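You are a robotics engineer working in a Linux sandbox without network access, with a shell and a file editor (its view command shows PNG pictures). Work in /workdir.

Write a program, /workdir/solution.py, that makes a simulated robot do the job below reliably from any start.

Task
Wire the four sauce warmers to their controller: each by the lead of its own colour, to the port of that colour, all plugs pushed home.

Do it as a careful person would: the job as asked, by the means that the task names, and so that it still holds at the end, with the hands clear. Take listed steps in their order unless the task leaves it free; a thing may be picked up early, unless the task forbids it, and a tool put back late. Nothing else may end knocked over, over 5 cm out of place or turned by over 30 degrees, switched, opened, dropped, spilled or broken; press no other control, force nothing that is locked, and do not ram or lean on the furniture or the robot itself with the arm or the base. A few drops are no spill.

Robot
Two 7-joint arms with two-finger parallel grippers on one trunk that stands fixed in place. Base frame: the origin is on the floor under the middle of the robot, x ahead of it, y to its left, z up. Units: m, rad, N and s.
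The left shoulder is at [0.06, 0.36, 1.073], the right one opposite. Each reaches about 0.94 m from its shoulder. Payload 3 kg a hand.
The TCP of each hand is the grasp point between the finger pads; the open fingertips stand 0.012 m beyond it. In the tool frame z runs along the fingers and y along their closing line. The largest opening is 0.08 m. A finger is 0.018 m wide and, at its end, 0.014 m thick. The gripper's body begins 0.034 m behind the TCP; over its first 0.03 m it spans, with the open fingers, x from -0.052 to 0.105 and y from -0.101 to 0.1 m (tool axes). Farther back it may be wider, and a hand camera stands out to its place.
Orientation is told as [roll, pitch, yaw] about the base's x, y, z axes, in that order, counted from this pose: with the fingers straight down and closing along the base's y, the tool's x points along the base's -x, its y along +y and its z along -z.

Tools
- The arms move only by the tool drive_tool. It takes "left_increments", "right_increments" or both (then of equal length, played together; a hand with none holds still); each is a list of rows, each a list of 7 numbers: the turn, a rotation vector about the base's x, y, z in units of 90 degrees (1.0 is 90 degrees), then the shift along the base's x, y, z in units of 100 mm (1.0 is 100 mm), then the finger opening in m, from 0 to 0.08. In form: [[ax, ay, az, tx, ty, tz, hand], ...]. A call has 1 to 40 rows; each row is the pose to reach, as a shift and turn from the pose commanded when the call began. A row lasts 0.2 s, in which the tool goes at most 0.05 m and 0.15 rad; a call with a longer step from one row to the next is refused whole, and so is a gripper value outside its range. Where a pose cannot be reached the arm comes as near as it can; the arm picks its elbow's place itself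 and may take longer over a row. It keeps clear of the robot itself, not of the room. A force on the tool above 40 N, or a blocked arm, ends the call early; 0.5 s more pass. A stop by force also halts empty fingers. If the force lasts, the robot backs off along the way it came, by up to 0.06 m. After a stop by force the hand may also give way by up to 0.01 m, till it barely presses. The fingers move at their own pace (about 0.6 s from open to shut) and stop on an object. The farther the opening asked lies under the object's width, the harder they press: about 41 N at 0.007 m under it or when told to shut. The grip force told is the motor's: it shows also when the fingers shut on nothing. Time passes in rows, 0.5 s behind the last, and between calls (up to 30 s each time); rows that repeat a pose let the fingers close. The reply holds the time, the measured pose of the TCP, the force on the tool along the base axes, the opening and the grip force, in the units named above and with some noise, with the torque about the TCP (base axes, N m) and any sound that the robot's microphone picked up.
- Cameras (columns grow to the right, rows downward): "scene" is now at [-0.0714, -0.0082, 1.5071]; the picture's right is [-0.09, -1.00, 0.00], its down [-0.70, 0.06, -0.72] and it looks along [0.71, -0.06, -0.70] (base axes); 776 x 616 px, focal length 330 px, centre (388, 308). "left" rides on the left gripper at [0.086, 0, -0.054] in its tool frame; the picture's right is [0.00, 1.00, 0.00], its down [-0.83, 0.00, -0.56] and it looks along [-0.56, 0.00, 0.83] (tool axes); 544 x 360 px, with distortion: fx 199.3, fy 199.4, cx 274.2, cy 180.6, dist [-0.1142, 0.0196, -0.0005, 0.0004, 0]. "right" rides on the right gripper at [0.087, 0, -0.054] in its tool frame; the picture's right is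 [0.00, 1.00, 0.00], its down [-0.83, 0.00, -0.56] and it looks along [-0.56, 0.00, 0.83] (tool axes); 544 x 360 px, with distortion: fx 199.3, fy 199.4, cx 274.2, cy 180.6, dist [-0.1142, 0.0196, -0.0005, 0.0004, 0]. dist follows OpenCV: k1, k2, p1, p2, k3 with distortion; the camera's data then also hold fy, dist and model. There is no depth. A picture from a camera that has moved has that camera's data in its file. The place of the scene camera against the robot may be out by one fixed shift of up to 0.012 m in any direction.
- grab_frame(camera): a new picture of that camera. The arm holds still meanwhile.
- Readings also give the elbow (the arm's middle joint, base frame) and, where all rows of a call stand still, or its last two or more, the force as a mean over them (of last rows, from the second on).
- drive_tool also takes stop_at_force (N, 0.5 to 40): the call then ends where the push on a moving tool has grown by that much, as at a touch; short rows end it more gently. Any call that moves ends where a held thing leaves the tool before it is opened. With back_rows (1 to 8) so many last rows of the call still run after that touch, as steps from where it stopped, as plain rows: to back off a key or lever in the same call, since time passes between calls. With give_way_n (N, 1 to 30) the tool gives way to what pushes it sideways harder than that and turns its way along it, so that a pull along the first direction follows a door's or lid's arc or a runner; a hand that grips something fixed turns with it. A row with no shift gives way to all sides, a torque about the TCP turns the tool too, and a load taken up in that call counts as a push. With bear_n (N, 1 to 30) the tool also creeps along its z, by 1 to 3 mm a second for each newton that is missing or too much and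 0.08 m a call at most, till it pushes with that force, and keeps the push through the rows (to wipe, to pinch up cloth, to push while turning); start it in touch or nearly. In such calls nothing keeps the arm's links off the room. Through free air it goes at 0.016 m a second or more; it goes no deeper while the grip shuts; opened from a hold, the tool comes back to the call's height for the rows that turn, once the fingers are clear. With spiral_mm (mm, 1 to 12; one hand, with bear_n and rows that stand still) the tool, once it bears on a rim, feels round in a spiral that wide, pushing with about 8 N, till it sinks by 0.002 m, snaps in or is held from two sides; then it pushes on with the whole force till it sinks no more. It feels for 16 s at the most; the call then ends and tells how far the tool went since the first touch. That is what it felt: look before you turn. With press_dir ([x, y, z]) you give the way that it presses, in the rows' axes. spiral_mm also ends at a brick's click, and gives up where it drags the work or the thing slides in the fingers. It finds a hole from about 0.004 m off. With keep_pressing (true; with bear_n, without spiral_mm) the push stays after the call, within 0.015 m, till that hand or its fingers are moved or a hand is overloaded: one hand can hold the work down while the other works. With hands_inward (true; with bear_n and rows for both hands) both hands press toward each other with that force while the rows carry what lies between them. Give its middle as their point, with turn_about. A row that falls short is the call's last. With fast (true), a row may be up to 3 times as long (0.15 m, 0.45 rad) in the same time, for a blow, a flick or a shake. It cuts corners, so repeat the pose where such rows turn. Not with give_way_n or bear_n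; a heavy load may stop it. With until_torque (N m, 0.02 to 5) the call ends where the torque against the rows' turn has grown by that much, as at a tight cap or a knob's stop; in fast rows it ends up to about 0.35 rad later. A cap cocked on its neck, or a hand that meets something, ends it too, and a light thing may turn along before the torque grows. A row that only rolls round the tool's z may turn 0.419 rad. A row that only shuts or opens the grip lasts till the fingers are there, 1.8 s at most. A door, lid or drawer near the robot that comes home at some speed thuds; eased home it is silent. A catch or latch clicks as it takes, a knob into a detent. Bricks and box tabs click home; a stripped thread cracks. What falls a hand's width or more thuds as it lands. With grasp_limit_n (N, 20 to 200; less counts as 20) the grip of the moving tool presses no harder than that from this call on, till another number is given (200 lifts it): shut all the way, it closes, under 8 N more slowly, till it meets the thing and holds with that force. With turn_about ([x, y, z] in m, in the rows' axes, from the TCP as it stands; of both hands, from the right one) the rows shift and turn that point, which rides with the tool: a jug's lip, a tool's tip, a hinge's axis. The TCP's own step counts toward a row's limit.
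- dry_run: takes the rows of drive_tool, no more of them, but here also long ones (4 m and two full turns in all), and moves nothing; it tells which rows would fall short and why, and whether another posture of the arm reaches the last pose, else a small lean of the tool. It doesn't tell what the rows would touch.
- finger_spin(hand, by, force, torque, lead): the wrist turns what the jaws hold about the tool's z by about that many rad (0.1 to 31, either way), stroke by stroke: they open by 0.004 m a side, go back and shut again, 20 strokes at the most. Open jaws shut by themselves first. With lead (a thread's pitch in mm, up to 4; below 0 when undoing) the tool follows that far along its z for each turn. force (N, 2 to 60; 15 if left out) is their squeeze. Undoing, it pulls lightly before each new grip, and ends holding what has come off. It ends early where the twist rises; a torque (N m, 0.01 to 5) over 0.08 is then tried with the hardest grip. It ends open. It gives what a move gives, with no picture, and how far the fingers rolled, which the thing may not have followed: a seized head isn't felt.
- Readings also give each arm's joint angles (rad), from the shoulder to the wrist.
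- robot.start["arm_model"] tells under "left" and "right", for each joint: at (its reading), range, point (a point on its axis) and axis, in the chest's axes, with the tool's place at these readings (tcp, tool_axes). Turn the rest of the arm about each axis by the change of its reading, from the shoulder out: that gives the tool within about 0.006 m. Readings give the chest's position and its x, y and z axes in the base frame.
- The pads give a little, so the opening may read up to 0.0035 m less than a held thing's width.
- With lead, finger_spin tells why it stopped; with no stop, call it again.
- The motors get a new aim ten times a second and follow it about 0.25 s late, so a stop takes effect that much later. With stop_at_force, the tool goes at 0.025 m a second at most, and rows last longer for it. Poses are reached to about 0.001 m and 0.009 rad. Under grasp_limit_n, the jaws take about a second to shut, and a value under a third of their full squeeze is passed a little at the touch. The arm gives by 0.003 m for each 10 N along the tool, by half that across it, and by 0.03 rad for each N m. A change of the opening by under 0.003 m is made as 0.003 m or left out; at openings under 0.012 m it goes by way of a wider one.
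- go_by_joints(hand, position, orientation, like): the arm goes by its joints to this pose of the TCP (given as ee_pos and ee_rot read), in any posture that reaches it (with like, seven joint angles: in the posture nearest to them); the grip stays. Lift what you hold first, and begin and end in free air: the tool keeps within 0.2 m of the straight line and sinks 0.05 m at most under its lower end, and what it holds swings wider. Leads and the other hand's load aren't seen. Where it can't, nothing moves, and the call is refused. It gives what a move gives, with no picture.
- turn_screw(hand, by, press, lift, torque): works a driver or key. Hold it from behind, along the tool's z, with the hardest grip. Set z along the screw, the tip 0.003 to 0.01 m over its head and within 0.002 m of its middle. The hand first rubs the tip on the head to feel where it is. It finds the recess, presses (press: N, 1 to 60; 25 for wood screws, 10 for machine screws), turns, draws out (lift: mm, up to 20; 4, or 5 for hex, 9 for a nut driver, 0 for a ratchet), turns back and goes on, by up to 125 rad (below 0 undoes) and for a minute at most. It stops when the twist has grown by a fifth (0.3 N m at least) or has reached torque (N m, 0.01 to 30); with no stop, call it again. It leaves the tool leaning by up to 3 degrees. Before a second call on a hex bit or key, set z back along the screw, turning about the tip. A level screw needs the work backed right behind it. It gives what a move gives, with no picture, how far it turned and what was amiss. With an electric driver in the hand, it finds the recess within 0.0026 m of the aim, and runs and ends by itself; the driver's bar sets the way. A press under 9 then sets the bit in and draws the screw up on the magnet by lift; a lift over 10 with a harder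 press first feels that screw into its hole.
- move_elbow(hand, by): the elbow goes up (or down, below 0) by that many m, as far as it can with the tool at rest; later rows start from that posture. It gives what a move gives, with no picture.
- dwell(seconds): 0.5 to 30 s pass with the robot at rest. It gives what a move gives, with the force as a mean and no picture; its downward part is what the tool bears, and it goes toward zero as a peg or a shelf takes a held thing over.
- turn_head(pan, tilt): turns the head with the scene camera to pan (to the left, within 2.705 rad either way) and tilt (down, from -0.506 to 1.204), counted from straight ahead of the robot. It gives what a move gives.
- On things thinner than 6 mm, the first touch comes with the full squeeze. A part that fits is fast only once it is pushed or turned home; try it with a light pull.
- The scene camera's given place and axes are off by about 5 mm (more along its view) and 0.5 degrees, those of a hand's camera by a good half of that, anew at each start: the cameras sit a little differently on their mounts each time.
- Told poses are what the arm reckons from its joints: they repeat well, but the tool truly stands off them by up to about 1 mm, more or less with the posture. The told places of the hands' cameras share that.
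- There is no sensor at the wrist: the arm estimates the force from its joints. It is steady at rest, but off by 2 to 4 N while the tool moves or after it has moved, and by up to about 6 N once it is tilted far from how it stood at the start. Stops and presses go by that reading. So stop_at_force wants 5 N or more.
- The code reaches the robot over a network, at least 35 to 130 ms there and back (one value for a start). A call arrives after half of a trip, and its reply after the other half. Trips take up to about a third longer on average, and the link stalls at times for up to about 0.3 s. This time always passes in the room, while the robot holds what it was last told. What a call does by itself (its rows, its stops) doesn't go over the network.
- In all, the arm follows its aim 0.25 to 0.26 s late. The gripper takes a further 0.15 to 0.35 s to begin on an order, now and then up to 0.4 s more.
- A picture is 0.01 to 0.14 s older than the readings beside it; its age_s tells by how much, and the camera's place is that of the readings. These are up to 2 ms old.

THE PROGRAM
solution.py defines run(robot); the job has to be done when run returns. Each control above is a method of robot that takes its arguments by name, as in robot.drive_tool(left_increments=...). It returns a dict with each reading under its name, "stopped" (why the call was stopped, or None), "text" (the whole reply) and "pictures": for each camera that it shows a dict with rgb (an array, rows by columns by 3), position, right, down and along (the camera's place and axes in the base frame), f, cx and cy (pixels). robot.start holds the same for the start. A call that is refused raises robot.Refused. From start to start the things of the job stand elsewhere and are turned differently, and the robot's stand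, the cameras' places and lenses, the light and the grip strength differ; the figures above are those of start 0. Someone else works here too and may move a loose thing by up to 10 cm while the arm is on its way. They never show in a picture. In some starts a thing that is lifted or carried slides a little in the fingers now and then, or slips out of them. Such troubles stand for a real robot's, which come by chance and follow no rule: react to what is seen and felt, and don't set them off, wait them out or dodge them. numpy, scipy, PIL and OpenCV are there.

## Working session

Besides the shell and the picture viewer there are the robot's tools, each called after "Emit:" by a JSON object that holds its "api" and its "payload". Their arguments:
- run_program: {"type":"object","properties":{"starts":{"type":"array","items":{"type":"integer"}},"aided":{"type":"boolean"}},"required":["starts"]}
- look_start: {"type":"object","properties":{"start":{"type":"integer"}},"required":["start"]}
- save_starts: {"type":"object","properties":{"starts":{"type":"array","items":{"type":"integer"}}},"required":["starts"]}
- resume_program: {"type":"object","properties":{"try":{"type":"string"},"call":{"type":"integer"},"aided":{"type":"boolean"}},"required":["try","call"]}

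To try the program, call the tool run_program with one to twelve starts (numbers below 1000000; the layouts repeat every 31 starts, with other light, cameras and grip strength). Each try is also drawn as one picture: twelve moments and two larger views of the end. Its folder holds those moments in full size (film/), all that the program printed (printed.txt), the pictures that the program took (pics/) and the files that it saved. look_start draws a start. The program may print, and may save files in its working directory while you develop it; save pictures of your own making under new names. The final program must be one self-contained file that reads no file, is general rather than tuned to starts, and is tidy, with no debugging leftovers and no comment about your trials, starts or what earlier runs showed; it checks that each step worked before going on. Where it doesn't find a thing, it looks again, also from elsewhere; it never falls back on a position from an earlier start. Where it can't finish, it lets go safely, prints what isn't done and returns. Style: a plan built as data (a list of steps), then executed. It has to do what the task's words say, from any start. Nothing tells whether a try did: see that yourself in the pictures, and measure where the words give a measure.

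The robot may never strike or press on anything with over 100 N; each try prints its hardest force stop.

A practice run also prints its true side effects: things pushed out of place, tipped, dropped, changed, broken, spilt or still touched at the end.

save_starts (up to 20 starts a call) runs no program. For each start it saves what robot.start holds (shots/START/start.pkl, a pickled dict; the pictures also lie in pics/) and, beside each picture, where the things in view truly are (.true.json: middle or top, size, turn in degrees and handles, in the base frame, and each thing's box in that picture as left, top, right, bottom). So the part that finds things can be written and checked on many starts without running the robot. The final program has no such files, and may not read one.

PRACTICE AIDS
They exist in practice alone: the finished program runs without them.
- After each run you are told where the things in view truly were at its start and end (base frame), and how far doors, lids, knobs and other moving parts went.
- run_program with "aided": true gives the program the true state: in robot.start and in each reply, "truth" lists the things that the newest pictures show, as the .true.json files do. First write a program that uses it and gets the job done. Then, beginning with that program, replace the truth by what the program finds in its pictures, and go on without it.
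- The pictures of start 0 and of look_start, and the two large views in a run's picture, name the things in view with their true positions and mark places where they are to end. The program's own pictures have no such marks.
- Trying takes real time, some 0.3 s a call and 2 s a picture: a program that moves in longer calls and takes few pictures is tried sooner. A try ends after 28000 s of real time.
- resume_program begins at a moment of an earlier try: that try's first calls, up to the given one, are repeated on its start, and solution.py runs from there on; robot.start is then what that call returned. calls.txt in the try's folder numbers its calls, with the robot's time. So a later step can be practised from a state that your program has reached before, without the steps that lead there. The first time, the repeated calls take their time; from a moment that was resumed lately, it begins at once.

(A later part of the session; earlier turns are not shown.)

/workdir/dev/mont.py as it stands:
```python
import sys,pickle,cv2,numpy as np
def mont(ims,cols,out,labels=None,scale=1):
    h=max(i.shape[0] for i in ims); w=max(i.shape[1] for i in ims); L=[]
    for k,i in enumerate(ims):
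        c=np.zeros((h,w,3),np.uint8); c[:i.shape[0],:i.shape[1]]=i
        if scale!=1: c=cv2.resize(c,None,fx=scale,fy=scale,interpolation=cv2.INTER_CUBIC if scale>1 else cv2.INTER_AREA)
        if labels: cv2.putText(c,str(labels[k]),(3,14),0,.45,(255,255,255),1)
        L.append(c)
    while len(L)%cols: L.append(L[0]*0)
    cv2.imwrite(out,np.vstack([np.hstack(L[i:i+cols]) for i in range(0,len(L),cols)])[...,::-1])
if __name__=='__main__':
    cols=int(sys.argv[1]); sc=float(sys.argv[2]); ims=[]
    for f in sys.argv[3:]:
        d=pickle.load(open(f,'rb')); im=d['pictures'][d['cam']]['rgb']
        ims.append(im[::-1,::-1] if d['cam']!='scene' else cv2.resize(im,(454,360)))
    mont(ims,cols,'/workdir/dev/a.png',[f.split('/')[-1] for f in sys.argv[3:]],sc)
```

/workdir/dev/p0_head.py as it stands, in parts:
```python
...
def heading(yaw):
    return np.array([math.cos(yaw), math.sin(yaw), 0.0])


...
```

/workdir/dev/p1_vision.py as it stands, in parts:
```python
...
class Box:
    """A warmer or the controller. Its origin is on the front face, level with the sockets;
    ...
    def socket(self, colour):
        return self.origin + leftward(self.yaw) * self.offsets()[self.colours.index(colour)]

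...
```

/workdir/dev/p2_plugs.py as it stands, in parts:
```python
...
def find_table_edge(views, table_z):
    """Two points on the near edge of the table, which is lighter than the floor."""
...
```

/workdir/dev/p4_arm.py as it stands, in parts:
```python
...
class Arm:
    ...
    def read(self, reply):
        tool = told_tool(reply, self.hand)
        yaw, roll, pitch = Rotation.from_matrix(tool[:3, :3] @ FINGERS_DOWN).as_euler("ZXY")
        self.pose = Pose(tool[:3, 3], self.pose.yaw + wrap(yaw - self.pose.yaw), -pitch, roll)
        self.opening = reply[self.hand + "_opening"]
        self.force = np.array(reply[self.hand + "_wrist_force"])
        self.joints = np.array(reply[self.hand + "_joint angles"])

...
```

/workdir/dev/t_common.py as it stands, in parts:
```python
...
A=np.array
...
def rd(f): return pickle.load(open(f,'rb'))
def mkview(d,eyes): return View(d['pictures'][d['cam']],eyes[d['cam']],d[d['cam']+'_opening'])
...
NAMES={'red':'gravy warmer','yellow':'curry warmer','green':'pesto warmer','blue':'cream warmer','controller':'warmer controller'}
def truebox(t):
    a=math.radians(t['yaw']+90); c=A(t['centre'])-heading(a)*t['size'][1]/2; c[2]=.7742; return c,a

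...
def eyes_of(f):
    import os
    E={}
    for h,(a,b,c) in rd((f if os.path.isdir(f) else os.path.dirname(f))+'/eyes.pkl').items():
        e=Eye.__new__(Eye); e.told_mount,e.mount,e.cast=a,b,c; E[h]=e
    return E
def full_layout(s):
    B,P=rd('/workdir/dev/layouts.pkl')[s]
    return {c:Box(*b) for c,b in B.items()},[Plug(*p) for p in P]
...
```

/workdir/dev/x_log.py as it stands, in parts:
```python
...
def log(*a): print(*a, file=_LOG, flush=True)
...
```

```bash
cd /workdir; for s in 0 2 3 5 9 12 16 17 20 26; do echo "== $s"; grep -v "^  " runs/015_start$s/log.txt | grep -E "^(TROUBLE|seat)" | sed 's/TROUBLE the /T /; s/ @[0-9]*//; s/seat the /S /; s/the //g' | awk '{k=$1 $2 $3 $4 $5 $6; if(k!=p) printf "%s; ", $0; p=k}' | cut -c1-620; echo; done
```

```text
== 0
S yellow port 0.0014 p16; S yellow warmer 0.0020 p24; S red port 0.0016 p32; T red warmer found no loose red plug p41; S green port 0.0020 p130; S green warmer 0.0017 p138; T blue port blue lead is caught p159; T blue port blue plug can't be reached p162; S blue port 0.0017 p170; S blue warmer 0.0004 p179; S yellow port 0.0025 p180; S yellow warmer 0.0023 p181; S red port 0.0021 p182; S red warmer None p183; T red warmer red lead is caught p192; T red warmer fingers met something beside red lead p228; T red warmer red lead is caught p238; T red warmer red plug can't be reached p241; T red warmer fingers met somet

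== 2
S yellow port 0.0028 p16; T yellow warmer found no loose yellow plug p25; S red port 0.0029 p114; T red warmer found no loose red plug p123; S green port 0.0016 p212; S green warmer 0.0017 p226; S blue port 0.0009 p234; T blue warmer fingers met something beside blue plug p238; S blue warmer 0.0020 p253; S yellow port 0.0032 p254; S yellow warmer None p255; T yellow warmer fingers met something beside yellow lead p264; T yellow warmer found no loose yellow plug p282; S red port 0.0034 p346; S red warmer None p347; T red warmer red lead is caught p356; T red warmer found no loose red plug p365; T red warmer left h

== 3
S yellow port 0.0022 p16; S yellow warmer 0.0019 p24; T red port red plug isn't properly in fingers p31; S red port 0.0062 p39; S red port 0.0021 p40; T red warmer fingers met something beside red plug p44; S green port 0.0020 p80; S green warmer 0.0008 p88; S blue port 0.0054 p118; S blue port 0.0050 p119; S blue port 0.0034 p120; T blue warmer blue lead is caught p129; T blue warmer found no loose blue plug p146; T blue warmer fingers met something beside blue lead p203; S yellow port 0.0035 p204; S yellow port 0.0039 p205; S yellow port 0.0045 p206; S yellow port 0.0036 p207; S yellow port 0.0024 p208; S yello

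== 5
S yellow port 0.0027 p16; S yellow warmer 0.0032 p24; T red port red plug can't be reached p45; T red warmer fingers met something beside red lead p69; S green port 0.0016 p93; T green warmer green plug isn't properly in fingers p104; T green warmer fingers didn't shut on green plug p108; S green warmer 0.0003 p127; S blue port 0.0056 p135; S blue port 0.0045 p136; S blue port 0.0050 p137; S blue port 0.0052 p138; S blue port 0.0044 p139; S blue port 0.0032 p140; S yellow port 0.0025 p172; S yellow warmer 0.0036 p173; S yellow warmer 0.0036 p174; S yellow warmer 0.0024 p175; S red port None p176; T red port red p

== 9
S yellow port 0.0029 p16; S yellow warmer 0.0023 p24; S red port 0.0015 p32; S red warmer 0.0019 p40; S green port 0.0015 p48; T blue port fingers met something beside blue plug p82; T blue port fingers didn't shut on blue plug p86; T blue port fingers didn't get behind blue plug p89; T blue port fingers didn't shut on blue plug p93; T blue port fingers met something beside blue plug p97; T blue port fingers didn't shut on blue plug p101; T blue port blue lead is caught p109; T blue port fingers met something beside blue lead p115; T blue warmer fingers met something beside blue lead p118; T blue warmer blue plug

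== 12
S yellow port 0.0013 p16; S yellow warmer 0.0017 p24; S red port 0.0014 p32; T red warmer fingers met something beside red plug p36; S red warmer 0.0013 p58; S green port 0.0038 p66; S green port 0.0014 p67; T green warmer fingers met something beside green plug p71; S green warmer 0.0007 p86; S blue port 0.0017 p94; T blue warmer blue lead is caught p100; T blue warmer blue plug can't be reached p115; S yellow port 0.0027 p128; S yellow warmer 0.0031 p129; S red port 0.0022 p130; S red warmer 0.0016 p131; S green port 0.0020 p132; S green warmer 0.0003 p133; S blue port 0.0016 p134; S blue warmer None p135; T bl

== 16
S yellow port 0.0017 p16; T yellow warmer yellow lead is caught p25; T yellow warmer found no loose yellow plug p40; T red port fingers met something beside red plug p68; T red port red port isn't in sight p86; T red port fingers met something beside red plug p90; T red port red port isn't in sight p102; T red warmer left hand met something on its way down p129; S red warmer 0.0016 p143; T green port green port isn't in sight p158; S green warmer 0.0007 p262; T blue port left hand met something on its way down p265; T blue port fingers didn't get behind blue plug p289; T blue port left hand met something on its w

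== 17
S yellow port 0.0029 p20; S yellow warmer 0.0075 p28; S yellow warmer 0.0064 p29; S yellow warmer 0.0049 p30; S yellow warmer 0.0033 p31; S red port 0.0025 p39; T red warmer fingers met something beside red lead p63; S green port 0.0015 p77; T green warmer fingers met something beside green plug p81; S green warmer 0.0009 p89; T blue port blue lead is caught p93; T blue port plug doesn't go into blue port p100; T blue port fingers didn't get behind blue plug p103; T blue warmer fingers didn't get behind blue plug p127; S yellow port 0.0043 p155; S yellow port 0.0027 p156; S yellow warmer 0.0045 p157; S yellow war

== 20
S yellow port 0.0033 p16; S yellow warmer 0.0030 p24; S red port 0.0022 p32; S red warmer 0.0016 p40; S green port 0.0010 p48; S green warmer 0.0006 p62; S blue port 0.0017 p70; T blue warmer found no loose blue plug p79; S yellow port 0.0038 p161; S yellow port 0.0040 p162; S yellow port 0.0039 p163; S yellow port 0.0040 p164; S yellow port 0.0037 p165; S yellow port 0.0045 p166; S yellow port 0.0032 p167; S yellow warmer None p168; T yellow warmer fingers met something beside yellow lead p177; T yellow warmer yellow lead is caught p186; T yellow warmer fingers met something beside yellow lead p192; T yellow war

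== 26
S yellow port 0.0035 p16; S yellow port 0.0029 p17; T yellow warmer found no loose yellow plug p26; S red port 0.0023 p115; S red warmer 0.0012 p124; S green port 0.0016 p132; T green warmer fingers met something beside green plug p136; S green warmer 0.0020 p162; S blue port 0.0015 p170; S blue warmer 0.0016 p183; S yellow port 0.0030 p184; S yellow warmer None p185; T yellow warmer found no loose yellow plug p194; S red port 0.0022 p276; S red warmer 0.0013 p277; S green port 0.0013 p278; S green warmer 0.0020 p279; S blue port 0.0017 p280; 
```

```bash
cd /workdir; which gcc cc g++ clang tcc; for s in 3 12 17; do echo "== $s"; grep -n -m1 -B14 "TROUBLE the blue.*caught" runs/015_start$s/log.txt | cut -c1-200 | sed 's/{.stop_at_force.: /{/' | cut -d- -f2- ; done
```

```text
== 3
  #854 [1437.6 2s] l20 [0.6994, -0.0027, 0.83] [-0.007, 0.006, 1.787] F [0.9, -0.6, 1.2] op 0.0219 {6.0}  ['stops so far: 1, the hardest at 40 N']
  #855 [1442.3 6s] l20 [0.6989, -0.0031, 0.7522] [-0.002, -0.007, 1.787] F [1.0, -0.8, 1.4] op 0.0219 {6.0}  ['stops so far: 1, the hardest at 40 N']
  #856 [1443.7 3s] l2 [0.6989, -0.0031, 0.7521] [-0.002, -0.007, 1.787] F [0.8, -0.6, 1.4] op 0.0027   ['stops so far: 1, the hardest at 40 N']
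pinched 0.0027 @856 p129
put blue[681.8  -3.1 746.8] y57 p0.0 @856 p129
  #857 [1449.8 17s] l8 [0.6999, -0.0036, 0.8453] [-0.002, -0.005, 1.787] F [1.7, -2.4, -1.4] op 0.0027 {10.0} stopped in row 6 (left hand): the force on the tool changed by as mu
haul stop [ 0.9 -1.8 -2.8] 0.0027 @857 p129
  #858 [1451.7 7s] l4 [0.6992, -0.0025, 0.8623] [0.0, -0.01, 1.791] F [2.1, -1.5, -1.9] op 0.0027 {10.0} stopped in row 2 (left hand): the force on the tool changed by as much as
haul stop [ 1.3 -0.9 -3.3] 0.0027 @858 p129
  #859 [1453.5 8s] l3 [0.6995, -0.0025, 0.8764] [0.003, -0.018, 1.792] F [3.3, -2.5, -5.6] op 0.0027 {10.0} stopped in row 2 (left hand): the force on the tool changed by as much
haul stop [ 2.5 -1.9 -7. ] 0.0027 @859 p129
  #860 [1455.2 8s] l2 [0.6992, -0.0026, 0.8891] [0.0, -0.009, 1.789] F [5.6, -3.2, -10.0] op 0.0027 {10.0} stopped in row 2 (left hand): the force on the tool changed by as much 
haul stop [  4.8  -2.6 -11.4] 0.0027 @860 p129
  #861 [1456.4 5s] l2 [0.6982, -0.0031, 0.8596] [-0.002, -0.002, 1.787] F [0.4, 0.1, 1.4] op 0.0027   ['stops so far: 1, the hardest at 40 N']
1099:TROUBLE the blue warmer the blue lead is caught @861 p129
== 12
  #528 dry ['right hand would fall short'] 0.5s
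  #529 dry ['right hand would fall short'] 0.6s
fetch the blue warmer blue[664.1 188.9 746.7] y343 p-0.0 | @529 p100
  #530 dry [] 0.3s
pinch 2.6813 left P[593. 198. 751.] y363 t0.00 r0.00 11 G(a0 u0.00 t0.00 r0.00 c-1) @530 p100
  #531 [941.9 1s] l3 [0.5927, 0.1979, 0.9104] [0.004, 0.004, 0.053] F [0.0, 1.2, -0.1] op 0.022   ['stops so far: 1, the hardest at 40 N']
  #532 [946.5 4s] l20 [0.5931, 0.198, 0.8308] [-0.002, -0.002, 0.059] F [-0.8, 0.3, -1.0] op 0.022 {6.0}  ['stops so far: 1, the hardest at 40 N']
  #533 [951.1 7s] l20 [0.5927, 0.1973, 0.7522] [0.0, -0.002, 0.059] F [-2.2, 0.0, 2.0] op 0.022 {6.0}  ['stops so far: 1, the hardest at 40 N']
  #534 [952.5 6s] l2 [0.5925, 0.1978, 0.7522] [0.0, -0.002, 0.059] F [-2.9, 1.5, 2.9] op 0.0032   ['stops so far: 1, the hardest at 40 N']
pinched 0.0032 @534 p100
put blue[645.7 167.8 746.7] y3 p0.0 @534 p100
  #535 [957.9 23s] l8 [0.5957, 0.1987, 0.8401] [0.0, -0.005, 0.063] F [3.7, 1.9, -3.9] op 0.0032 {10.0} stopped in row 5 (left hand): the force on the tool changed by as much as w
haul stop [ 6.6  0.4 -6.8] 0.0032 @535 p100
  #536 [958.9 5s] l2 [0.5913, 0.1969, 0.8116] [0.0, -0.002, 0.059] F [-2.3, 1.8, 0.4] op 0.0032   ['stops so far: 1, the hardest at 40 N']
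760:TROUBLE the blue warmer the blue lead is caught @536 p100
== 17
      err [0.1 0.7 1.8]
  #632 [1026.6 1s] r2 [0.7099, -0.04, 0.7863] [0.12, -0.003, -1.656] F [0.1, 1.6, 1.4] op 0.0328   
  #633 [1028.5 7s] r7 [0.709, -0.0398, 0.7619] [0.12, -0.003, -1.647] F [1.1, -0.1, 3.4] op 0.0326 {8.0}  
  #634 [1030.1 8s] r2 [0.7095, -0.0395, 0.7611] [0.12, -0.002, -1.649] F [2.0, 2.6, 1.4] op 0.0118   
hold [  0.7  -0.  -14. ] 0.0118 @634 p93
  #635 [1033.3 25s] r8 [0.7087, -0.0386, 0.81] [0.12, -0.003, -1.649] F [1.0, 3.7, -3.0] op 0.0118 {10.0} stopped in row 4 (right hand): the force on the tool changed by as much a
haul stop [-1.   1.1 -4.4] 0.0118 @635 p93
  #636 [1035.3 17s] r6 [0.71, -0.0384, 0.83] [0.122, -0.01, -1.651] F [2.6, 5.0, -4.0] op 0.0118 {10.0} stopped in row 2 (right hand): the force on the tool changed by as much as 
haul stop [ 0.6  2.4 -5.4] 0.0118 @636 p93
  #637 [1037.9 19s] r5 [0.7087, -0.0387, 0.8683] [0.115, 0.005, -1.642] F [2.5, 4.3, -2.1] op 0.0118 {10.0} stopped in row 4 (right hand): the force on the tool changed by as much
haul stop [ 0.5  1.7 -3.5] 0.0118 @637 p93
  #638 [1039.4 8s] r3 [0.7092, -0.0389, 0.8759] [0.115, 0.005, -1.644] F [0.8, 3.9, -3.6] op 0.0118 {10.0} stopped in row 2 (right hand): the force on the tool changed by as much 
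haul stop [-1.2  1.3 -5. ] 0.0118 @638 p93
  #639 [1040.3 4s] r2 [0.7086, -0.0411, 0.8399] [0.122, 0.005, -1.653] F [0.8, 1.3, 2.3] op 0.0118   
827:TROUBLE the blue port the blue lead is caught @639 p93which: no gcc in (/usr/local/sbin:/usr/local/bin:/usr/sbin:/usr/bin:/sbin:/bin)
which: no cc in (/usr/local/sbin:/usr/local/bin:/usr/sbin:/usr/bin:/sbin:/bin)
which: no g++ in (/usr/local/sbin:/usr/local/bin:/usr/sbin:/usr/bin:/sbin:/bin)
which: no clang in (/usr/local/sbin:/usr/local/bin:/usr/sbin:/usr/bin:/sbin:/bin)
which: no tcc in (/usr/local/sbin:/usr/local/bin:/usr/sbin:/usr/bin:/sbin:/bin)
```

```bash
cd /workdir/dev; R=../runs; python3 mont.py 3 1.15 $R/015_start3/p129*.pkl $R/015_start12/p100*.pkl $R/015_start17/p092*.pkl $R/015_start3/p13[0-1]__left.pkl $R/015_start12/p10[1-2]__left.pkl $R/015_start17/p093*.pkl; ls $R/015_start3/p13[01]* $R/015_start12/p10[12]*
```

```text
../runs/015_start12/p101__left.pkl
../runs/015_start12/p102__right.pkl
../runs/015_start3/p130__left.pkl
../runs/015_start3/p131__right.pkl
```

View /workdir/dev/a.png

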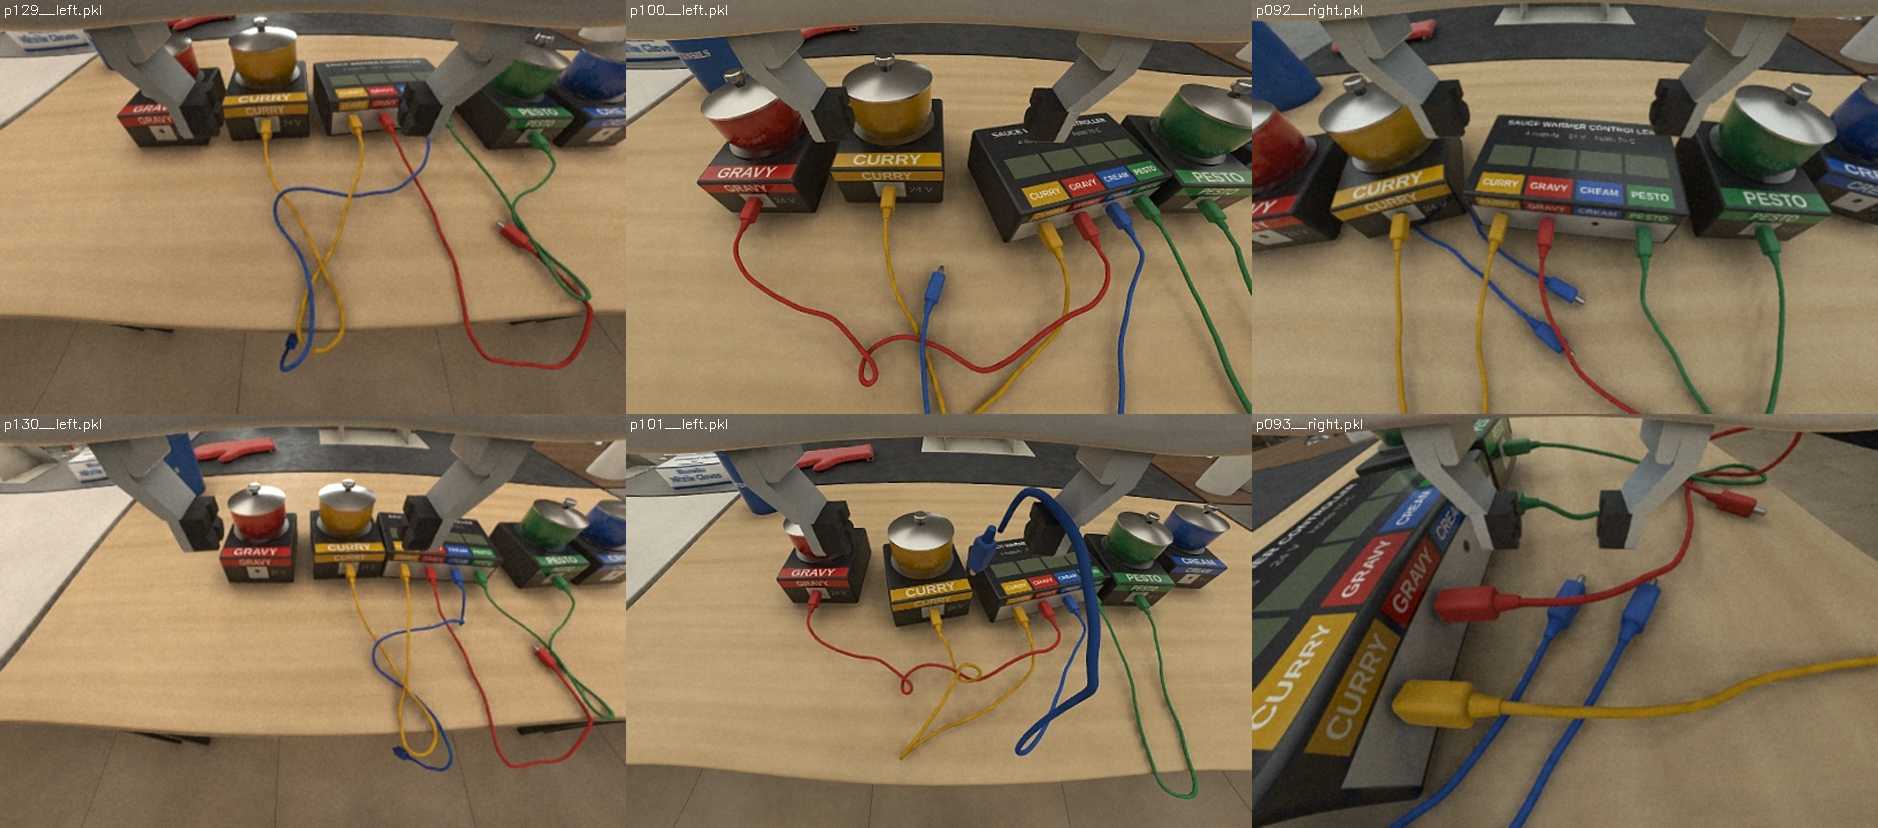

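```bash
cd /workdir/dev; sed -n 1,200p p1_vision.py
```

```text
# ---------------------------------------------------------------- cameras

def picture_frame(picture):
    axes = np.column_stack([picture[key] for key in ("right", "down", "along")])
    return frame(Rotation.from_matrix(axes).as_matrix(), picture["position"])


class Eye:
    """What is known of one hand camera: its place on the tool and its colour cast."""

    def __init__(self, readings, hand):
        camera = picture_frame(readings["pictures"][hand])
        self.told_mount = np.linalg.inv(told_tool(readings, hand)) @ camera
        self.mount = self.told_mount
        self.cast = np.zeros(2)


def sample(image, pixels):
    """Bilinear samples of an image; zero outside it."""
    flat = np.ascontiguousarray(pixels, np.float32).reshape(-1, pixels.shape[-2], 2)
    return cv2.remap(image, flat, None, cv2.INTER_LINEAR).reshape(pixels.shape[:-1])


class View:
    """One picture of a hand camera, with maps of what each pixel shows."""

    def __init__(self, picture, eye, opening):
        self.picture, self.eye, self.opening = picture, eye, opening
        self.tool = picture_frame(picture) @ np.linalg.inv(eye.told_mount)
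        self.camera = self.tool @ eye.mount
        rgb = cv2.GaussianBlur(picture["rgb"].astype(np.float32), (0, 0), 0.6)
        logs = np.log(rgb + 5.0)
        self.chroma = logs[..., :2] - logs[..., 1:]
        self.maps = {"light": np.log(rgb.mean(2) + 10.0)}
        for colour in COLOURS:
            self.maps[colour] = self.likeness(colour, WOOD * (0.4 if colour == "blue" else 1.0), 0.25, 0.75)
            self.maps[colour + " lead"] = self.likeness(colour, WOOD, 0.15, 0.45)
        self.maps["any"] = np.max([self.maps[colour] for colour in COLOURS], axis=0)
        self.clear = self.past_the_hand()

    def likeness(self, colour, plain, least, full):
        """How much each pixel is of this colour rather than of the plain one, 0 to 1."""
        way = COLOURS[colour] - plain
        off = self.chroma - (self.eye.cast + plain).astype(np.float32)
        along = off @ way / (way @ way)
        across = np.abs(off @ [way[1], -way[0]]) / (way @ way)
        pure = ramp(across / np.maximum(along, 0.3), 0.9, 0.55)
        return (ramp(along, least, full) * pure).astype(np.float32)

    def past_the_hand(self):
        """1 where the view isn't blocked by the camera's own hand."""
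        clear = np.ones(self.chroma.shape[:2], np.float32)
        half = self.opening / 2
        for side in (1, -1):
            pad = grid([-0.0095, 0.0095], side * (half + np.array([0.0, 0.0135])), [-0.008, 0.0095])
            root = grid([-0.011, 0.011], side * (half + np.array([0.008, 0.028])), [-0.026, -0.04])
            neck = grid([-0.010, 0.010], side * (half + np.array([0.005, 0.0145])), [-0.007])
            for part in (pad, np.vstack([neck, root])):
                self.blank(clear, carry(self.tool, part))
        rim = self.project(carry(self.tool, grid([0.016], np.linspace(-0.11, 0.11, 23), [-0.030])))
        width, height = clear.shape[::-1]
        body = np.vstack([[0, rim[0, 1]], rim, [width, rim[-1, 1]], [width, height], [0, height]])
        cv2.fillPoly(clear, [np.round(body).astype(np.int32)], 0.0)
        return clear

    def blank(self, mask, corners):
        """Zero a mask where a convex solid covers the picture."""
        corners = corners[(corners - self.camera[:3, 3]) @ self.camera[:3, 2] > 0.02]
        if len(corners) > 2:
            halfway = (corners[:, None] + corners).reshape(-1, 3) / 2
            pixels = np.clip(self.project(halfway), -2000, 2000).astype(np.float32)
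            cv2.fillConvexPoly(mask, np.round(cv2.convexHull(pixels)).astype(np.int32), 0.0)

    def without(self, solids):
        """The same view with these convex solids masked out."""
        view = copy.copy(self)
        view.clear = self.clear.copy()
        for corners in solids:
            self.blank(view.clear, corners)
        return view

    def seen_from(self, tool):
        """The same view, as if the tool had stood in this frame."""
        view = copy.copy(self)
        view.tool, view.camera = tool, tool @ self.eye.mount
        return view

    def project(self, points, camera=None):
        camera = self.camera if camera is None else camera
        local = (np.asarray(points) - camera[:3, 3]) @ camera[:3, :3]
        depth = np.maximum(local[..., 2], 1e-3)
        x, y = np.clip(local[..., 0] / depth, -4, 4), np.clip(local[..., 1] / depth, -4, 4)
        k1, k2, p1, p2, k3 = self.picture.get("dist", np.zeros(5))
        r2 = x * x + y * y
        radial = 1 + r2 * (k1 + r2 * (k2 + r2 * k3))
        u = x * radial + 2 * p1 * x * y + p2 * (r2 + 2 * x * x)
        v = y * radial + 2 * p2 * x * y + p1 * (r2 + 2 * y * y)
        fx, fy = self.picture["f"], self.picture.get("fy", self.picture["f"])
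        return np.stack([fx * u + self.picture["cx"], fy * v + self.picture["cy"]], -1)

    def look_up(self, name, points):
        """A map's values at points in space, and whether the points are in view."""
        pixels = self.project(points)
        return sample(self.maps[name], pixels), sample(self.clear, pixels) > 0.99


def measure_cast(view, table_z):
    """The camera's colour cast, from the table top right ahead of it."""
    x, y = view.camera[:2, 3]
    patch = grid(x + np.linspace(0.06, 0.17, 23), y + np.linspace(-0.2, 0.2, 41), [table_z])
    pixels = view.project(patch)
    chroma = [np.median(sample(np.ascontiguousarray(view.chroma[..., k]), pixels)) for k in (0, 1)]
    return np.clip(np.array(chroma) - WOOD, -0.12, 0.12)


# ---------------------------------------------------------------- fitting edges

@dataclass
class Edges:
    """Points on the edges of a model; each map rises in the direction `rise`."""
    points: list = field(default_factory=list)
    along: list = field(default_factory=list)
    rise: list = field(default_factory=list)
    maps: list = field(default_factory=list)

    def add(self, point, along, rise, name):
        self.points.append(point)
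        self.along.append(along)
        self.rise.append(rise)
        self.maps.append(name)

    def line(self, start, end, rise, name, count):
        start, end = np.array(start), np.array(end)
        for point in np.linspace(start, end, count):
            self.add(point, (end - start) / np.linalg.norm(end - start), rise, name)


def trace_edges(view, edges, place, reach, camera=None, masked=True):
    """Where the picture shows each edge point: pixel, normal, and whether it was found."""
    points = np.array(edges.points)
    pixels = view.project(carry(place, points), camera)
    along = view.project(carry(place, points + 1e-4 * np.array(edges.along)), camera) - pixels
    rise = view.project(carry(place, points + 1e-4 * np.array(edges.rise)), camera) - pixels
    normal = along[:, ::-1] * [1, -1] / (np.linalg.norm(along, axis=1, keepdims=True) + 1e-9)
    normal *= np.sign((normal * rise).sum(1, keepdims=True))
    steps = np.arange(-reach - 1, reach + 1.01, 0.5)
    track = pixels[:, None] + steps[:, None] * normal[:, None]
    profile = np.zeros(track.shape[:2])
    for name in set(edges.maps):
        mine = np.array(edges.maps) == name
        profile[mine] = sample(view.maps[name], track[mine])
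    slope = profile[:, 4:] - profile[:, :-4]
    steps = steps[2:-2]
    best = np.argmax(slope * (1 - 0.3 * (steps / reach) ** 2), axis=1)
    peak = slope[np.arange(len(best)), best]
    near = np.abs(steps - steps[best][:, None]) <= 2
    weight = np.clip(slope - 0.5 * peak[:, None], 0, None) * near + 1e-9 * near
    shift = (weight * steps).sum(1) / weight.sum(1)
    found = peak > 0.15
    if masked:
        beside = pixels[:, None] + np.array([-2, 0, 2])[:, None] * normal[:, None]
        visible = sample(view.clear, beside).min(1) > 0.99
    else:
        visible = np.ones(len(points), bool)
    return pixels + shift[:, None] * normal, normal, found & visible, visible


def place_of(state):
    """The frame of a thing from its position, yaw and upward pitch."""
    return frame(turned("ZY", [state[3], -state[4]]), state[:3])


def fit_edges(views, model, start, doubt, reaches, expected, masked=True):
    """Move a thing till the edges of its model lie on those in the views.

    The state is position, yaw and pitch; doubt tells how far each may stray. Two more
    numbers take up how far light and colour bleed over an edge. Returns the state and
    the share of the visible edge points (at least of those expected) that agree.
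    """
    start, doubt = np.array([*start, 0.0, 0.0]), np.array([*doubt, 0.3, 0.4])

    def misfit(state, traced):
        errors, place = [(state - start) / doubt], place_of(state)
        for view, points, is_light, (pixels, normal, found, _) in traced:
            off = ((view.project(carry(place, points)) - pixels) * normal).sum(1)
            errors.append((off + np.where(is_light, state[5], state[6]))[found] / 0.6)
        return np.concatenate(errors)

    def soften(squares, scale):
        ratio = np.where(np.arange(len(squares)) < len(start), 0.0, squares / scale)
        cost = np.where(ratio > 0, scale * np.log1p(ratio), squares)
        return np.array([cost, 1 / (1 + ratio), 0 * squares])

    state = start
    for reach in reaches:
        place, traced = place_of(state), []
        for view in views:
            edges = model(view, place)
            traced.append((view, np.array(edges.points), np.array(edges.maps) == "light",
                           trace_edges(view, edges, place, reach, masked=masked)))
```

```bash
cd /workdir/dev; cat t_bench.py; head -30 t_held_data.py; cat > t_seat.py <<'E'
from t_common import *
import re
out={}
for run in sorted(glob.glob('/workdir/runs/'+sys.argv[1]+'_start*')):
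    for l in open(run+'/log.txt'):
        m=re.match(r'seat the (\w+) (\w+) ([\d.-]+) @\d+ p(\d+)',l)
        if not m: continue
        d=rd(glob.glob(f'{run}/p{int(m[4]):03d}_*')[0]); c=m[1]
        T=[t for t in d['truth'] if t['name']==NAMES['controller' if m[2]=='port' else c]]
        P=[A(t['centre']) for t in d['truth'] if t['name']==c+' plug']
        if not T or not P: continue
        o,a=truebox(T[0]); b=Box(('yellow','red','blue','green') if m[2]=='port' else (c,),o,a); s=b.socket(c)
        p=min(P,key=lambda p:np.linalg.norm(p-s))
        out.setdefault((c,m[2]),[]).append((float(m[3])*1000,((s-p)@heading(a)-.0135)*1000))
for k,v in out.items(): print(k,' '.join('%.1f/%.1f'%x for x in v))
E
python3 t_seat.py 015
```

```text
from t_common import *
for _f in ('p4_arm','p5_bench'): exec(compile(open(f'/workdir/dev/{_f}.py').read(),_f,'exec'))
def note(*a): pass
def G(a): return f"G(a{a.along*1000:.0f} u{a.turn:.2f} t{a.tilt:.2f} r{a.roll:.2f} c{a.clearance*1000:.0f})"
for s in (12,26):
    run=f'/workdir/runs/014_start{s}'
    E={k:Eye(rd(f'/workdir/shots/{s}/start.pkl'),k) for k in HANDS}
    D=[rd(f) for f in sorted(glob.glob(run+'/p[0-9]*.pkl'))]
    V={}
    for d in D:
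        h=d['cam']
        if abs(d[h+'_ee_pos'][2]-.98)<.015 and abs(d[h+'_ee_rot'][1])<.1 and h not in V:
            E[h].cast=measure_cast(mkview(d,E),.74); V[h]=mkview(d,E)
    views=list(V.values()); b=Bench(); t=time.time()
    for n in (CONTROLLER,*COLOURS): b.update_box(n,views,(.6,1.05,-.65,.65))
    if 'blue' not in b.boxes: b.boxes['blue']=full_layout(s)[0]['blue']
    print('boxes',len(b.boxes),time.time()-t); t=time.time()
    b.edge=find_table_edge(views,.74); b.update_plugs(views); print('plugs',len(b.loose),time.time()-t)
    for p in b.loose:
        t=time.time(); b.views=[b.table_only(V['left' if p.origin[1]<0 else 'right']),b.table_only(V['left' if p.origin[1]>0 else 'right'])]
        o=sorted(b.grasps_for(p),key=lambda o:o[0]); t1=time.time()-t; t=time.time()
        sp=trace_lead(b.views,p,.2,.74); q=sorted(b.pinches_for(sp,6),key=lambda o:o[0]); t2=time.time()-t
        print(p.colour,p.origin*1000,len(o),o and ('%.2f'%o[0][0],G(o[0][1])),'%.1fs'%t1,'pinch',q and ('%.2f'%q[0][0],q[0][1],G(q[0][2])),'%.1fs'%t2)
    t=time.time(); P=b.free_places(A([.6,0,.75]),'red',1.2); print(len(P),P[0],time.time()-t)
    for c in COLOURS: print(c,[np.round(b.approach_for(Socket(n,c),plain_hold(c)),3).tolist() for n in (CONTROLLER,c)])
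# collect held-plug pictures with truth
from t_common import *
import re,os
out=[]
for run in sorted(glob.glob('/workdir/runs/01[2-9]_start*')+glob.glob('/workdir/runs/0[2-9]*_start*')):
    fs=sorted(glob.glob(run+'/p[0-9]*.pkl'))
    if len(fs)<7: continue
    s=int(run.split('start')[1])
    D=[rd(f) for f in fs[:12]]
    eyes={}
    for h in HANDS:
        mine=[d for d in D if d['cam']==h]
        e=Eye({**mine[0],'pictures':{h:mine[0]['pictures'][h]}},h); eyes[h]=e
        m=calibrate_mount([mkview(d,eyes) for d in mine[:2]])
        if m is not None: e.mount=m
        e.cast=measure_cast(mkview(mine[2],eyes),.74)
    pickle.dump({h:(e.told_mount,e.mount,e.cast) for h,e in eyes.items()},open(run+'/eyes.pkl','wb'))
    for f in fs:
        d=rd(f); h=d['cam']
        if h=='scene' or not .0105<d[h+'_opening']<.0135 or not d.get('truth'): continue
        tool=told_tool(d,h)
        P=[t for t in d['truth'] if 'plug' in t['name'] and np.linalg.norm(A(t['centre'])-tool[:3,3])<.02]
        if P: out.append((f,P[0]))
pickle.dump(out,open('held.pkl','wb')); print(len(out))
('yellow', 'port') 1.4/1.4 2.5/2.1 2.8/2.0 2.4/1.1 1.3/1.2 2.7/1.8 1.7/0.9 2.9/3.0 4.3/3.1 2.7/1.9 2.8/1.8 3.2/1.8 3.3/1.7 3.8/1.7 4.0/1.3 3.9/1.4 4.0/2.8 3.7/1.1 4.5/0.8 3.2/2.5 3.5/2.2 2.9/1.5 3.0/1.5 2.2/1.1 3.5/2.3 3.9/1.0 4.5/1.9 3.6/1.0 2.4/1.1 2.7/1.1 2.5/0.8 1.4/1.4 1.9/0.9 2.9/2.1 3.9/2.1 2.7/1.4
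('yellow', 'warmer') 2.0/1.5 2.3/1.9 2.6/1.5 2.4/1.5 1.7/1.5 3.1/1.5 7.5/6.2 6.4/5.7 4.9/5.7 3.3/3.8 4.5/4.7 2.0/1.8 3.0/2.9 1.9/0.6 1.9/1.6 3.2/3.1 3.6/3.1 3.6/1.3 2.4/1.6 1.2/0.8 1.3/0.8 2.3/1.6 3.4/1.6
('red', 'port') 1.6/1.9 2.1/1.5 1.0/1.8 1.9/0.6 1.4/0.8 2.2/2.3 2.5/2.7 2.8/2.5 2.9/2.3 3.4/3.2 2.2/0.9 2.1/1.6 2.3/1.5 2.2/1.5 6.2/6.0 2.1/0.8 2.2/1.8 3.7/2.9 2.8/3.2 3.7/4.1 1.0/1.0 1.5/0.8 1.9/0.7
('green', 'port') 2.0/1.3 0.9/1.5 2.8/1.9 3.8/5.0 1.4/0.1 2.0/1.1 1.5/0.9 2.1/2.2 1.6/1.2 1.0/0.4 1.8/0.9 1.6/0.5 1.3/0.5 2.0/1.6 1.7/2.0 1.6/0.5 1.7/2.0 2.1/2.2 1.5/1.2 2.5/2.0
('green', 'warmer') 1.7/1.5 1.8/1.5 0.5/0.8 0.7/0.8 0.7/0.5 0.3/0.5 0.7/0.9 1.0/0.9 0.9/0.7 1.3/0.7 1.7/1.5 1.3/1.6 0.6/2.4 1.2/1.6 2.0/1.7 2.0/1.7 0.8/1.0 0.7/1.0 0.3/1.5 0.6/1.5 1.2/1.5 1.3/1.5 0.3/0.5
('blue', 'port') 1.7/2.7 1.5/0.7 0.8/0.4 1.7/1.8 1.6/1.6 0.9/0.8 1.7/1.1 1.4/1.3 1.5/1.5 1.7/1.5 5.4/5.7 5.0/4.2 3.4/2.1 4.9/4.7 3.1/2.7 5.6/4.6 4.5/5.3 5.0/4.6 5.2/4.1 4.4/4.1 3.2/3.6 3.1/3.6 1.0/0.8 9.0/7.2 11.6/7.3 12.3/7.6 13.1/7.4 1.0/1.0
('blue', 'warmer') 0.4/1.0 0.3/1.0 2.8/2.0 2.8/2.0 2.0/1.6 1.6/1.9 1.8/0.7
('red', 'warmer') 2.2/0.9 2.0/0.9 1.3/1.5 1.6/1.5 1.6/0.8 0.9/0.8 1.1/0.5 1.6/1.7 1.8/1.7 1.2/1.2 1.3/1.5 4.4/3.7 4.4/3.9 4.0/3.1 4.1/4.1 3.5/3.3 1.9/1.8 2.0/1.9
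```

```bash
cd /workdir; python3 - <<'E'
import re,glob
# compact view of every first push of a socket: forces along, up; snap; seat
for run in sorted(glob.glob('runs/015_start*')):
    cur=[];n=0
    for l in open(run+'/log.txt'):
        m=re.match(r'   push ([-\d.]+) \[\s*(\S+)\s+(\S+)\s+(\S+?)\s*\] (snap)?',l)
        if m: cur.append('%.0f:%.0f/%.0f%s'%(float(m[1]),-float(m[2]),float(m[4]),'S' if m[5] else ''))
        m=re.match(r'seat the (\w+) (\w+) ([\d.-]+)',l)
        if m and cur:
            if run.split('start')[1] in ('17','3','5','20') and n<7: print(run[9:],m[1],m[2],'%.1f'%(1000*float(m[3])),' '.join(cur[-11:])); n+=1
            cur=[]
E
```

```text
start17 yellow port 2.9 -2:0/0 0:2/3 2:4/4 3:7/5 4:10/5 7:10/6S
start17 yellow warmer 7.5 1:5/2 3:8/2 3:10/2 4:13/4 8:10/5 9:11/6 9:17/7 13:13/6 15:11/6 15:15/6 19:11/4
start17 yellow warmer 6.4 5:6/1 6:9/1 7:12/2 8:17/5 11:15/7 11:20/9 14:16/9 16:18/10
start17 yellow warmer 4.9 5:5/1 6:8/2 7:12/2 9:15/4 11:14/6 12:16/8 13:21/9 16:16/7 16:21/8
start17 yellow warmer 3.3 5:6/1 5:9/2 6:14/4 8:14/4 8:18/7 11:18/9 12:22/9 16:17/8 16:20/9 19:18/6
start17 red port 2.5 -1:1/0 0:4/0 1:7/3 2:10/3 3:13/7 5:16/8 7:17/8S
start17 green port 1.5 -2:2/0 -0:3/2 0:7/3 1:11/3 2:14/4 5:15/7 7:15/9S
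start20 yellow port 3.3 -2:-0/-1 1:1/-1 2:3/-1 4:7/0 5:8/1 6:11/2 8:12/5S
start20 yellow warmer 3.0 -0:1/0 1:2/2 2:3/3 3:7/3 5:9/5 7:8/7S
start20 red port 2.2 -1:-0/-1 1:2/-2 2:4/-2 4:6/-0 5:8/0 7:7/-0 8:10/0S
start20 red warmer 1.6 -1:3/-1 -0:5/-1 2:9/-0 2:10/1 4:12/3 6:12/6S
start20 green port 1.0 -1:1/3 0:2/2 2:5/3 3:7/3 4:11/4 6:9/4 8:10/6S
start20 green warmer 0.6 -1:2/-2 -1:7/-0 -1:14/1 -2:1/2 -0:2/0 1:4/-0 2:9/-1 2:14/1 4:16/3 6:16/4 8:19/7S
start20 blue port 1.7 -2:2/1 -1:5/1 0:9/1 1:11/0 2:16/3 4:16/4 6:18/5S
start3 yellow port 2.2 -1:0/0 1:2/-0 2:6/1 3:8/1 4:10/1 5:17/4 7:16/5 9:16/7S
start3 yellow warmer 1.9 -1:-0/0 1:1/0 2:3/-1 4:3/-2 5:6/-1 7:8/0 9:9/0 10:10/1S
start3 red port 6.2 1:9/1 2:10/1 3:14/2 4:18/4 4:22/6 6:24/9 8:24/7 9:25/8 11:25/7 13:26/8 18:17/4
start3 red port 2.1 5:6/2 5:13/3 7:15/5 9:14/5 11:18/9S
start3 green port 2.0 -1:1/-0 1:3/0 2:4/-0 3:8/0 4:11/1 6:15/4 8:14/4 10:14/3S
start3 green warmer 0.8 -2:0/0 1:-0/1 2:3/1 3:6/2 4:9/3 5:10/5 8:10/7 10:11/8S
start3 blue port 5.4 -0:6/0 1:9/1 2:12/2 3:17/5 5:17/6 8:17/7 10:18/8 11:18/8 13:20/7 16:18/5 18:18/5
start5 yellow port 2.7 -0:-0/-1 1:2/0 2:3/-1 3:6/1 5:10/2 6:9/2 8:9/4S
start5 yellow warmer 3.2 -1:0/-1 0:1/-2 1:4/-2 3:5/-3 4:9/-3 5:13/-0 6:17/5 9:16/7S
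start5 green port 1.6 -0:-0/0 0:2/0 2:6/1 4:9/2 4:13/5 6:15/6 9:15/9S
start5 green warmer 0.3 -0:9/2 -1:1/1 0:3/-0 2:4/-0 2:8/0 3:14/3 4:17/3 6:18/5 8:18/4 10:17/4 12:20/4S
start5 blue port 5.6 0:10/2 1:14/3 1:18/4 3:19/5 4:20/7 6:23/7 8:23/8 9:24/8 11:26/10 13:25/10 18:16/6
start5 blue port 4.5 5:6/1 5:12/2 6:16/6 8:18/6 10:17/6 12:20/8 13:19/6 16:18/5 17:18/5
start5 blue port 5.0 5:6/1 5:13/3 6:16/6 7:18/7 9:19/7 11:20/9 13:19/6 15:19/8 18:19/6
```

```bash
cd /workdir
cp -r dev/p[0-6]*.py dev/x_*.py /tmp/ ; mkdir -p dev/v2; cp dev/p[0-6]*.py dev/v2/
grep -h "^hold" runs/015_start*/log.txt | awk '{print $(NF-2)}' | sort | uniq -c | tr '\n' ';'; echo; grep -h "^opening" runs/015_start*/log.txt | awk '{print $2}' | sort | tr '\n' ' '; echo; grep -h "^slip" runs/015_start*/log.txt | awk '{print $2}' | sort -g | tr '\n' ' '; echo
cd dev; python3 t_held_data.py; cat > t_tmp.py <<'E'
from t_common import *
for _f in ('p4_arm','p5_bench'): exec(compile(open(f'/workdir/dev/{_f}.py').read(),_f,'exec'))
def note(*a): pass
for run in sorted(glob.glob('/workdir/runs/015_start*')):
    s=int(run.split('start')[1]); E=eyes_of(run); B,P=full_layout(s)
    D=[rd(f) for f in sorted(glob.glob(run+'/p0[01]*.pkl'))]
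    V={}
    for d in D:
        h=d['cam']
        if abs(d[h+'_ee_pos'][2]-.98)<.015 and abs(d[h+'_ee_rot'][1])<.1 and h not in V: V[h]=mkview(d,E)
    e=find_table_edge(list(V.values()),.74); F=B['controller'].origin[0]
    print(s,'edge %.3f %.3f'%(e[0][0],e[1][0]),'F-edge %.3f'%(F-(e[0][0]+e[1][0])/2),' '.join('%s %.0f'%(p.colour[0],1000*(p.origin[0]-np.interp(p.origin[1],[-.35,.35],[e[0][0],e[1][0]]))) for p in P), 'span b %.2f r %.2f'%tuple(np.linalg.norm(B[c].origin-B['controller'].socket(c)) for c in ('blue','red')))
E
python3 t_tmp.py
```

```text
      1 0.0116;      2 0.0117;     10 0.0118;      1 0.0119;     31 0.0120;     26 0.0121;     30 0.0122;     16 0.0123;      6 0.0125;      3 0.0126;      1 0.0130;
0.0000 0.0000 0.0000 0.0000 0.0031 0.0032 0.0164 0.0164 0.0168 0.0170 0.0171 0.0171 0.0172 
None -0.0075 -0.0070 -0.0028 -0.0018 -0.0018 -0.0016 -0.0015 -0.0015 -0.0015 -0.0013 -0.0011 -0.0011 -0.0011 -0.0011 -0.0010 -0.0009 -0.0009 -0.0009 -0.0009 -0.0009 -0.0009 -0.0009 -0.0008 -0.0007 -0.0007 -0.0007 -0.0007 -0.0007 -0.0006 -0.0006 -0.0006 -0.0005 -0.0005 -0.0005 -0.0004 -0.0004 -0.0004 -0.0003 -0.0003 -0.0003 -0.0003 -0.0002 -0.0002 -0.0002 -0.0001 -0.0001 -0.0001 -0.0001 -0.0000 0.0000 0.0001 0.0001 0.0001 0.0001 0.0003 0.0003 0.0003 0.0004 0.0006 0.0008 0.0008 0.0009 0.0010 0.0010 0.0011 0.0012 0.0014 0.0015 0.0016 0.0016 0.0016 0.0018 0.0019 0.0020 0.0020 0.0024 0.0024 0.0024 0.0026 0.0027 0.0027 0.0027 0.0028 0.0028 0.0035 0.0036 0.0048 
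937
0 edge 0.552 0.552 F-edge 0.227 g 76 g 115 b 116 b 154 y 71 y 113 r 60 r 103 span b 0.31 r 0.32
1 edge 0.500 0.500 F-edge 0.267 g 179 g 214 b 134 b 177 y 41 y 84 r 57 r 101 span b 0.32 r 0.31
12 edge 0.500 0.500 F-edge 0.244 g 170 g 213 b 150 b 189 y 42 y 84 r 155 r 199 span b 0.31 r 0.32
16 edge 0.500 0.500 F-edge 0.221 g 144 g 186 b 133 b 177 y 32 y 75 r 116 r 153 span b 0.30 r 0.31
17 edge 0.500 0.500 F-edge 0.267 g 167 g 210 b 167 b 206 y 155 y 199 r 37 r 81 span b 0.32 r 0.30
2 edge 0.500 0.500 F-edge 0.270 g 148 g 192 b 170 b 209 y 45 y 85 r 55 r 99 span b 0.32 r 0.31
20 edge 0.500 0.500 F-edge 0.263 g 153 g 196 b 157 b 201 y 54 y 91 r 106 r 143 span b 0.31 r 0.31
26 edge 0.500 0.500 F-edge 0.213 g 122 g 163 b 138 b 182 y 34 y 78 r 67 r 109 span b 0.32 r 0.32
3 edge 0.552 0.552 F-edge 0.226 g 123 g 167 b 72 b 114 y 39 y 75 r 24 r 68 span b 0.31 r 0.31
5 edge 0.552 0.552 F-edge 0.234 g 119 g 163 b 118 b 173 y 143 y 181 r 42 r 71 span b 0.32 r 0.32
8 edge 0.500 0.500 F-edge 0.242 g 69 g 113 b 153 b 196 y 43 y 86 r 30 r 74 span b 0.30 r 0.32
9 edge 0.548 0.548 F-edge 0.225 g 123 g 166 b 144 b 191 y 79 y 120 r 69 r 109 span b 0.32 r 0.31
```

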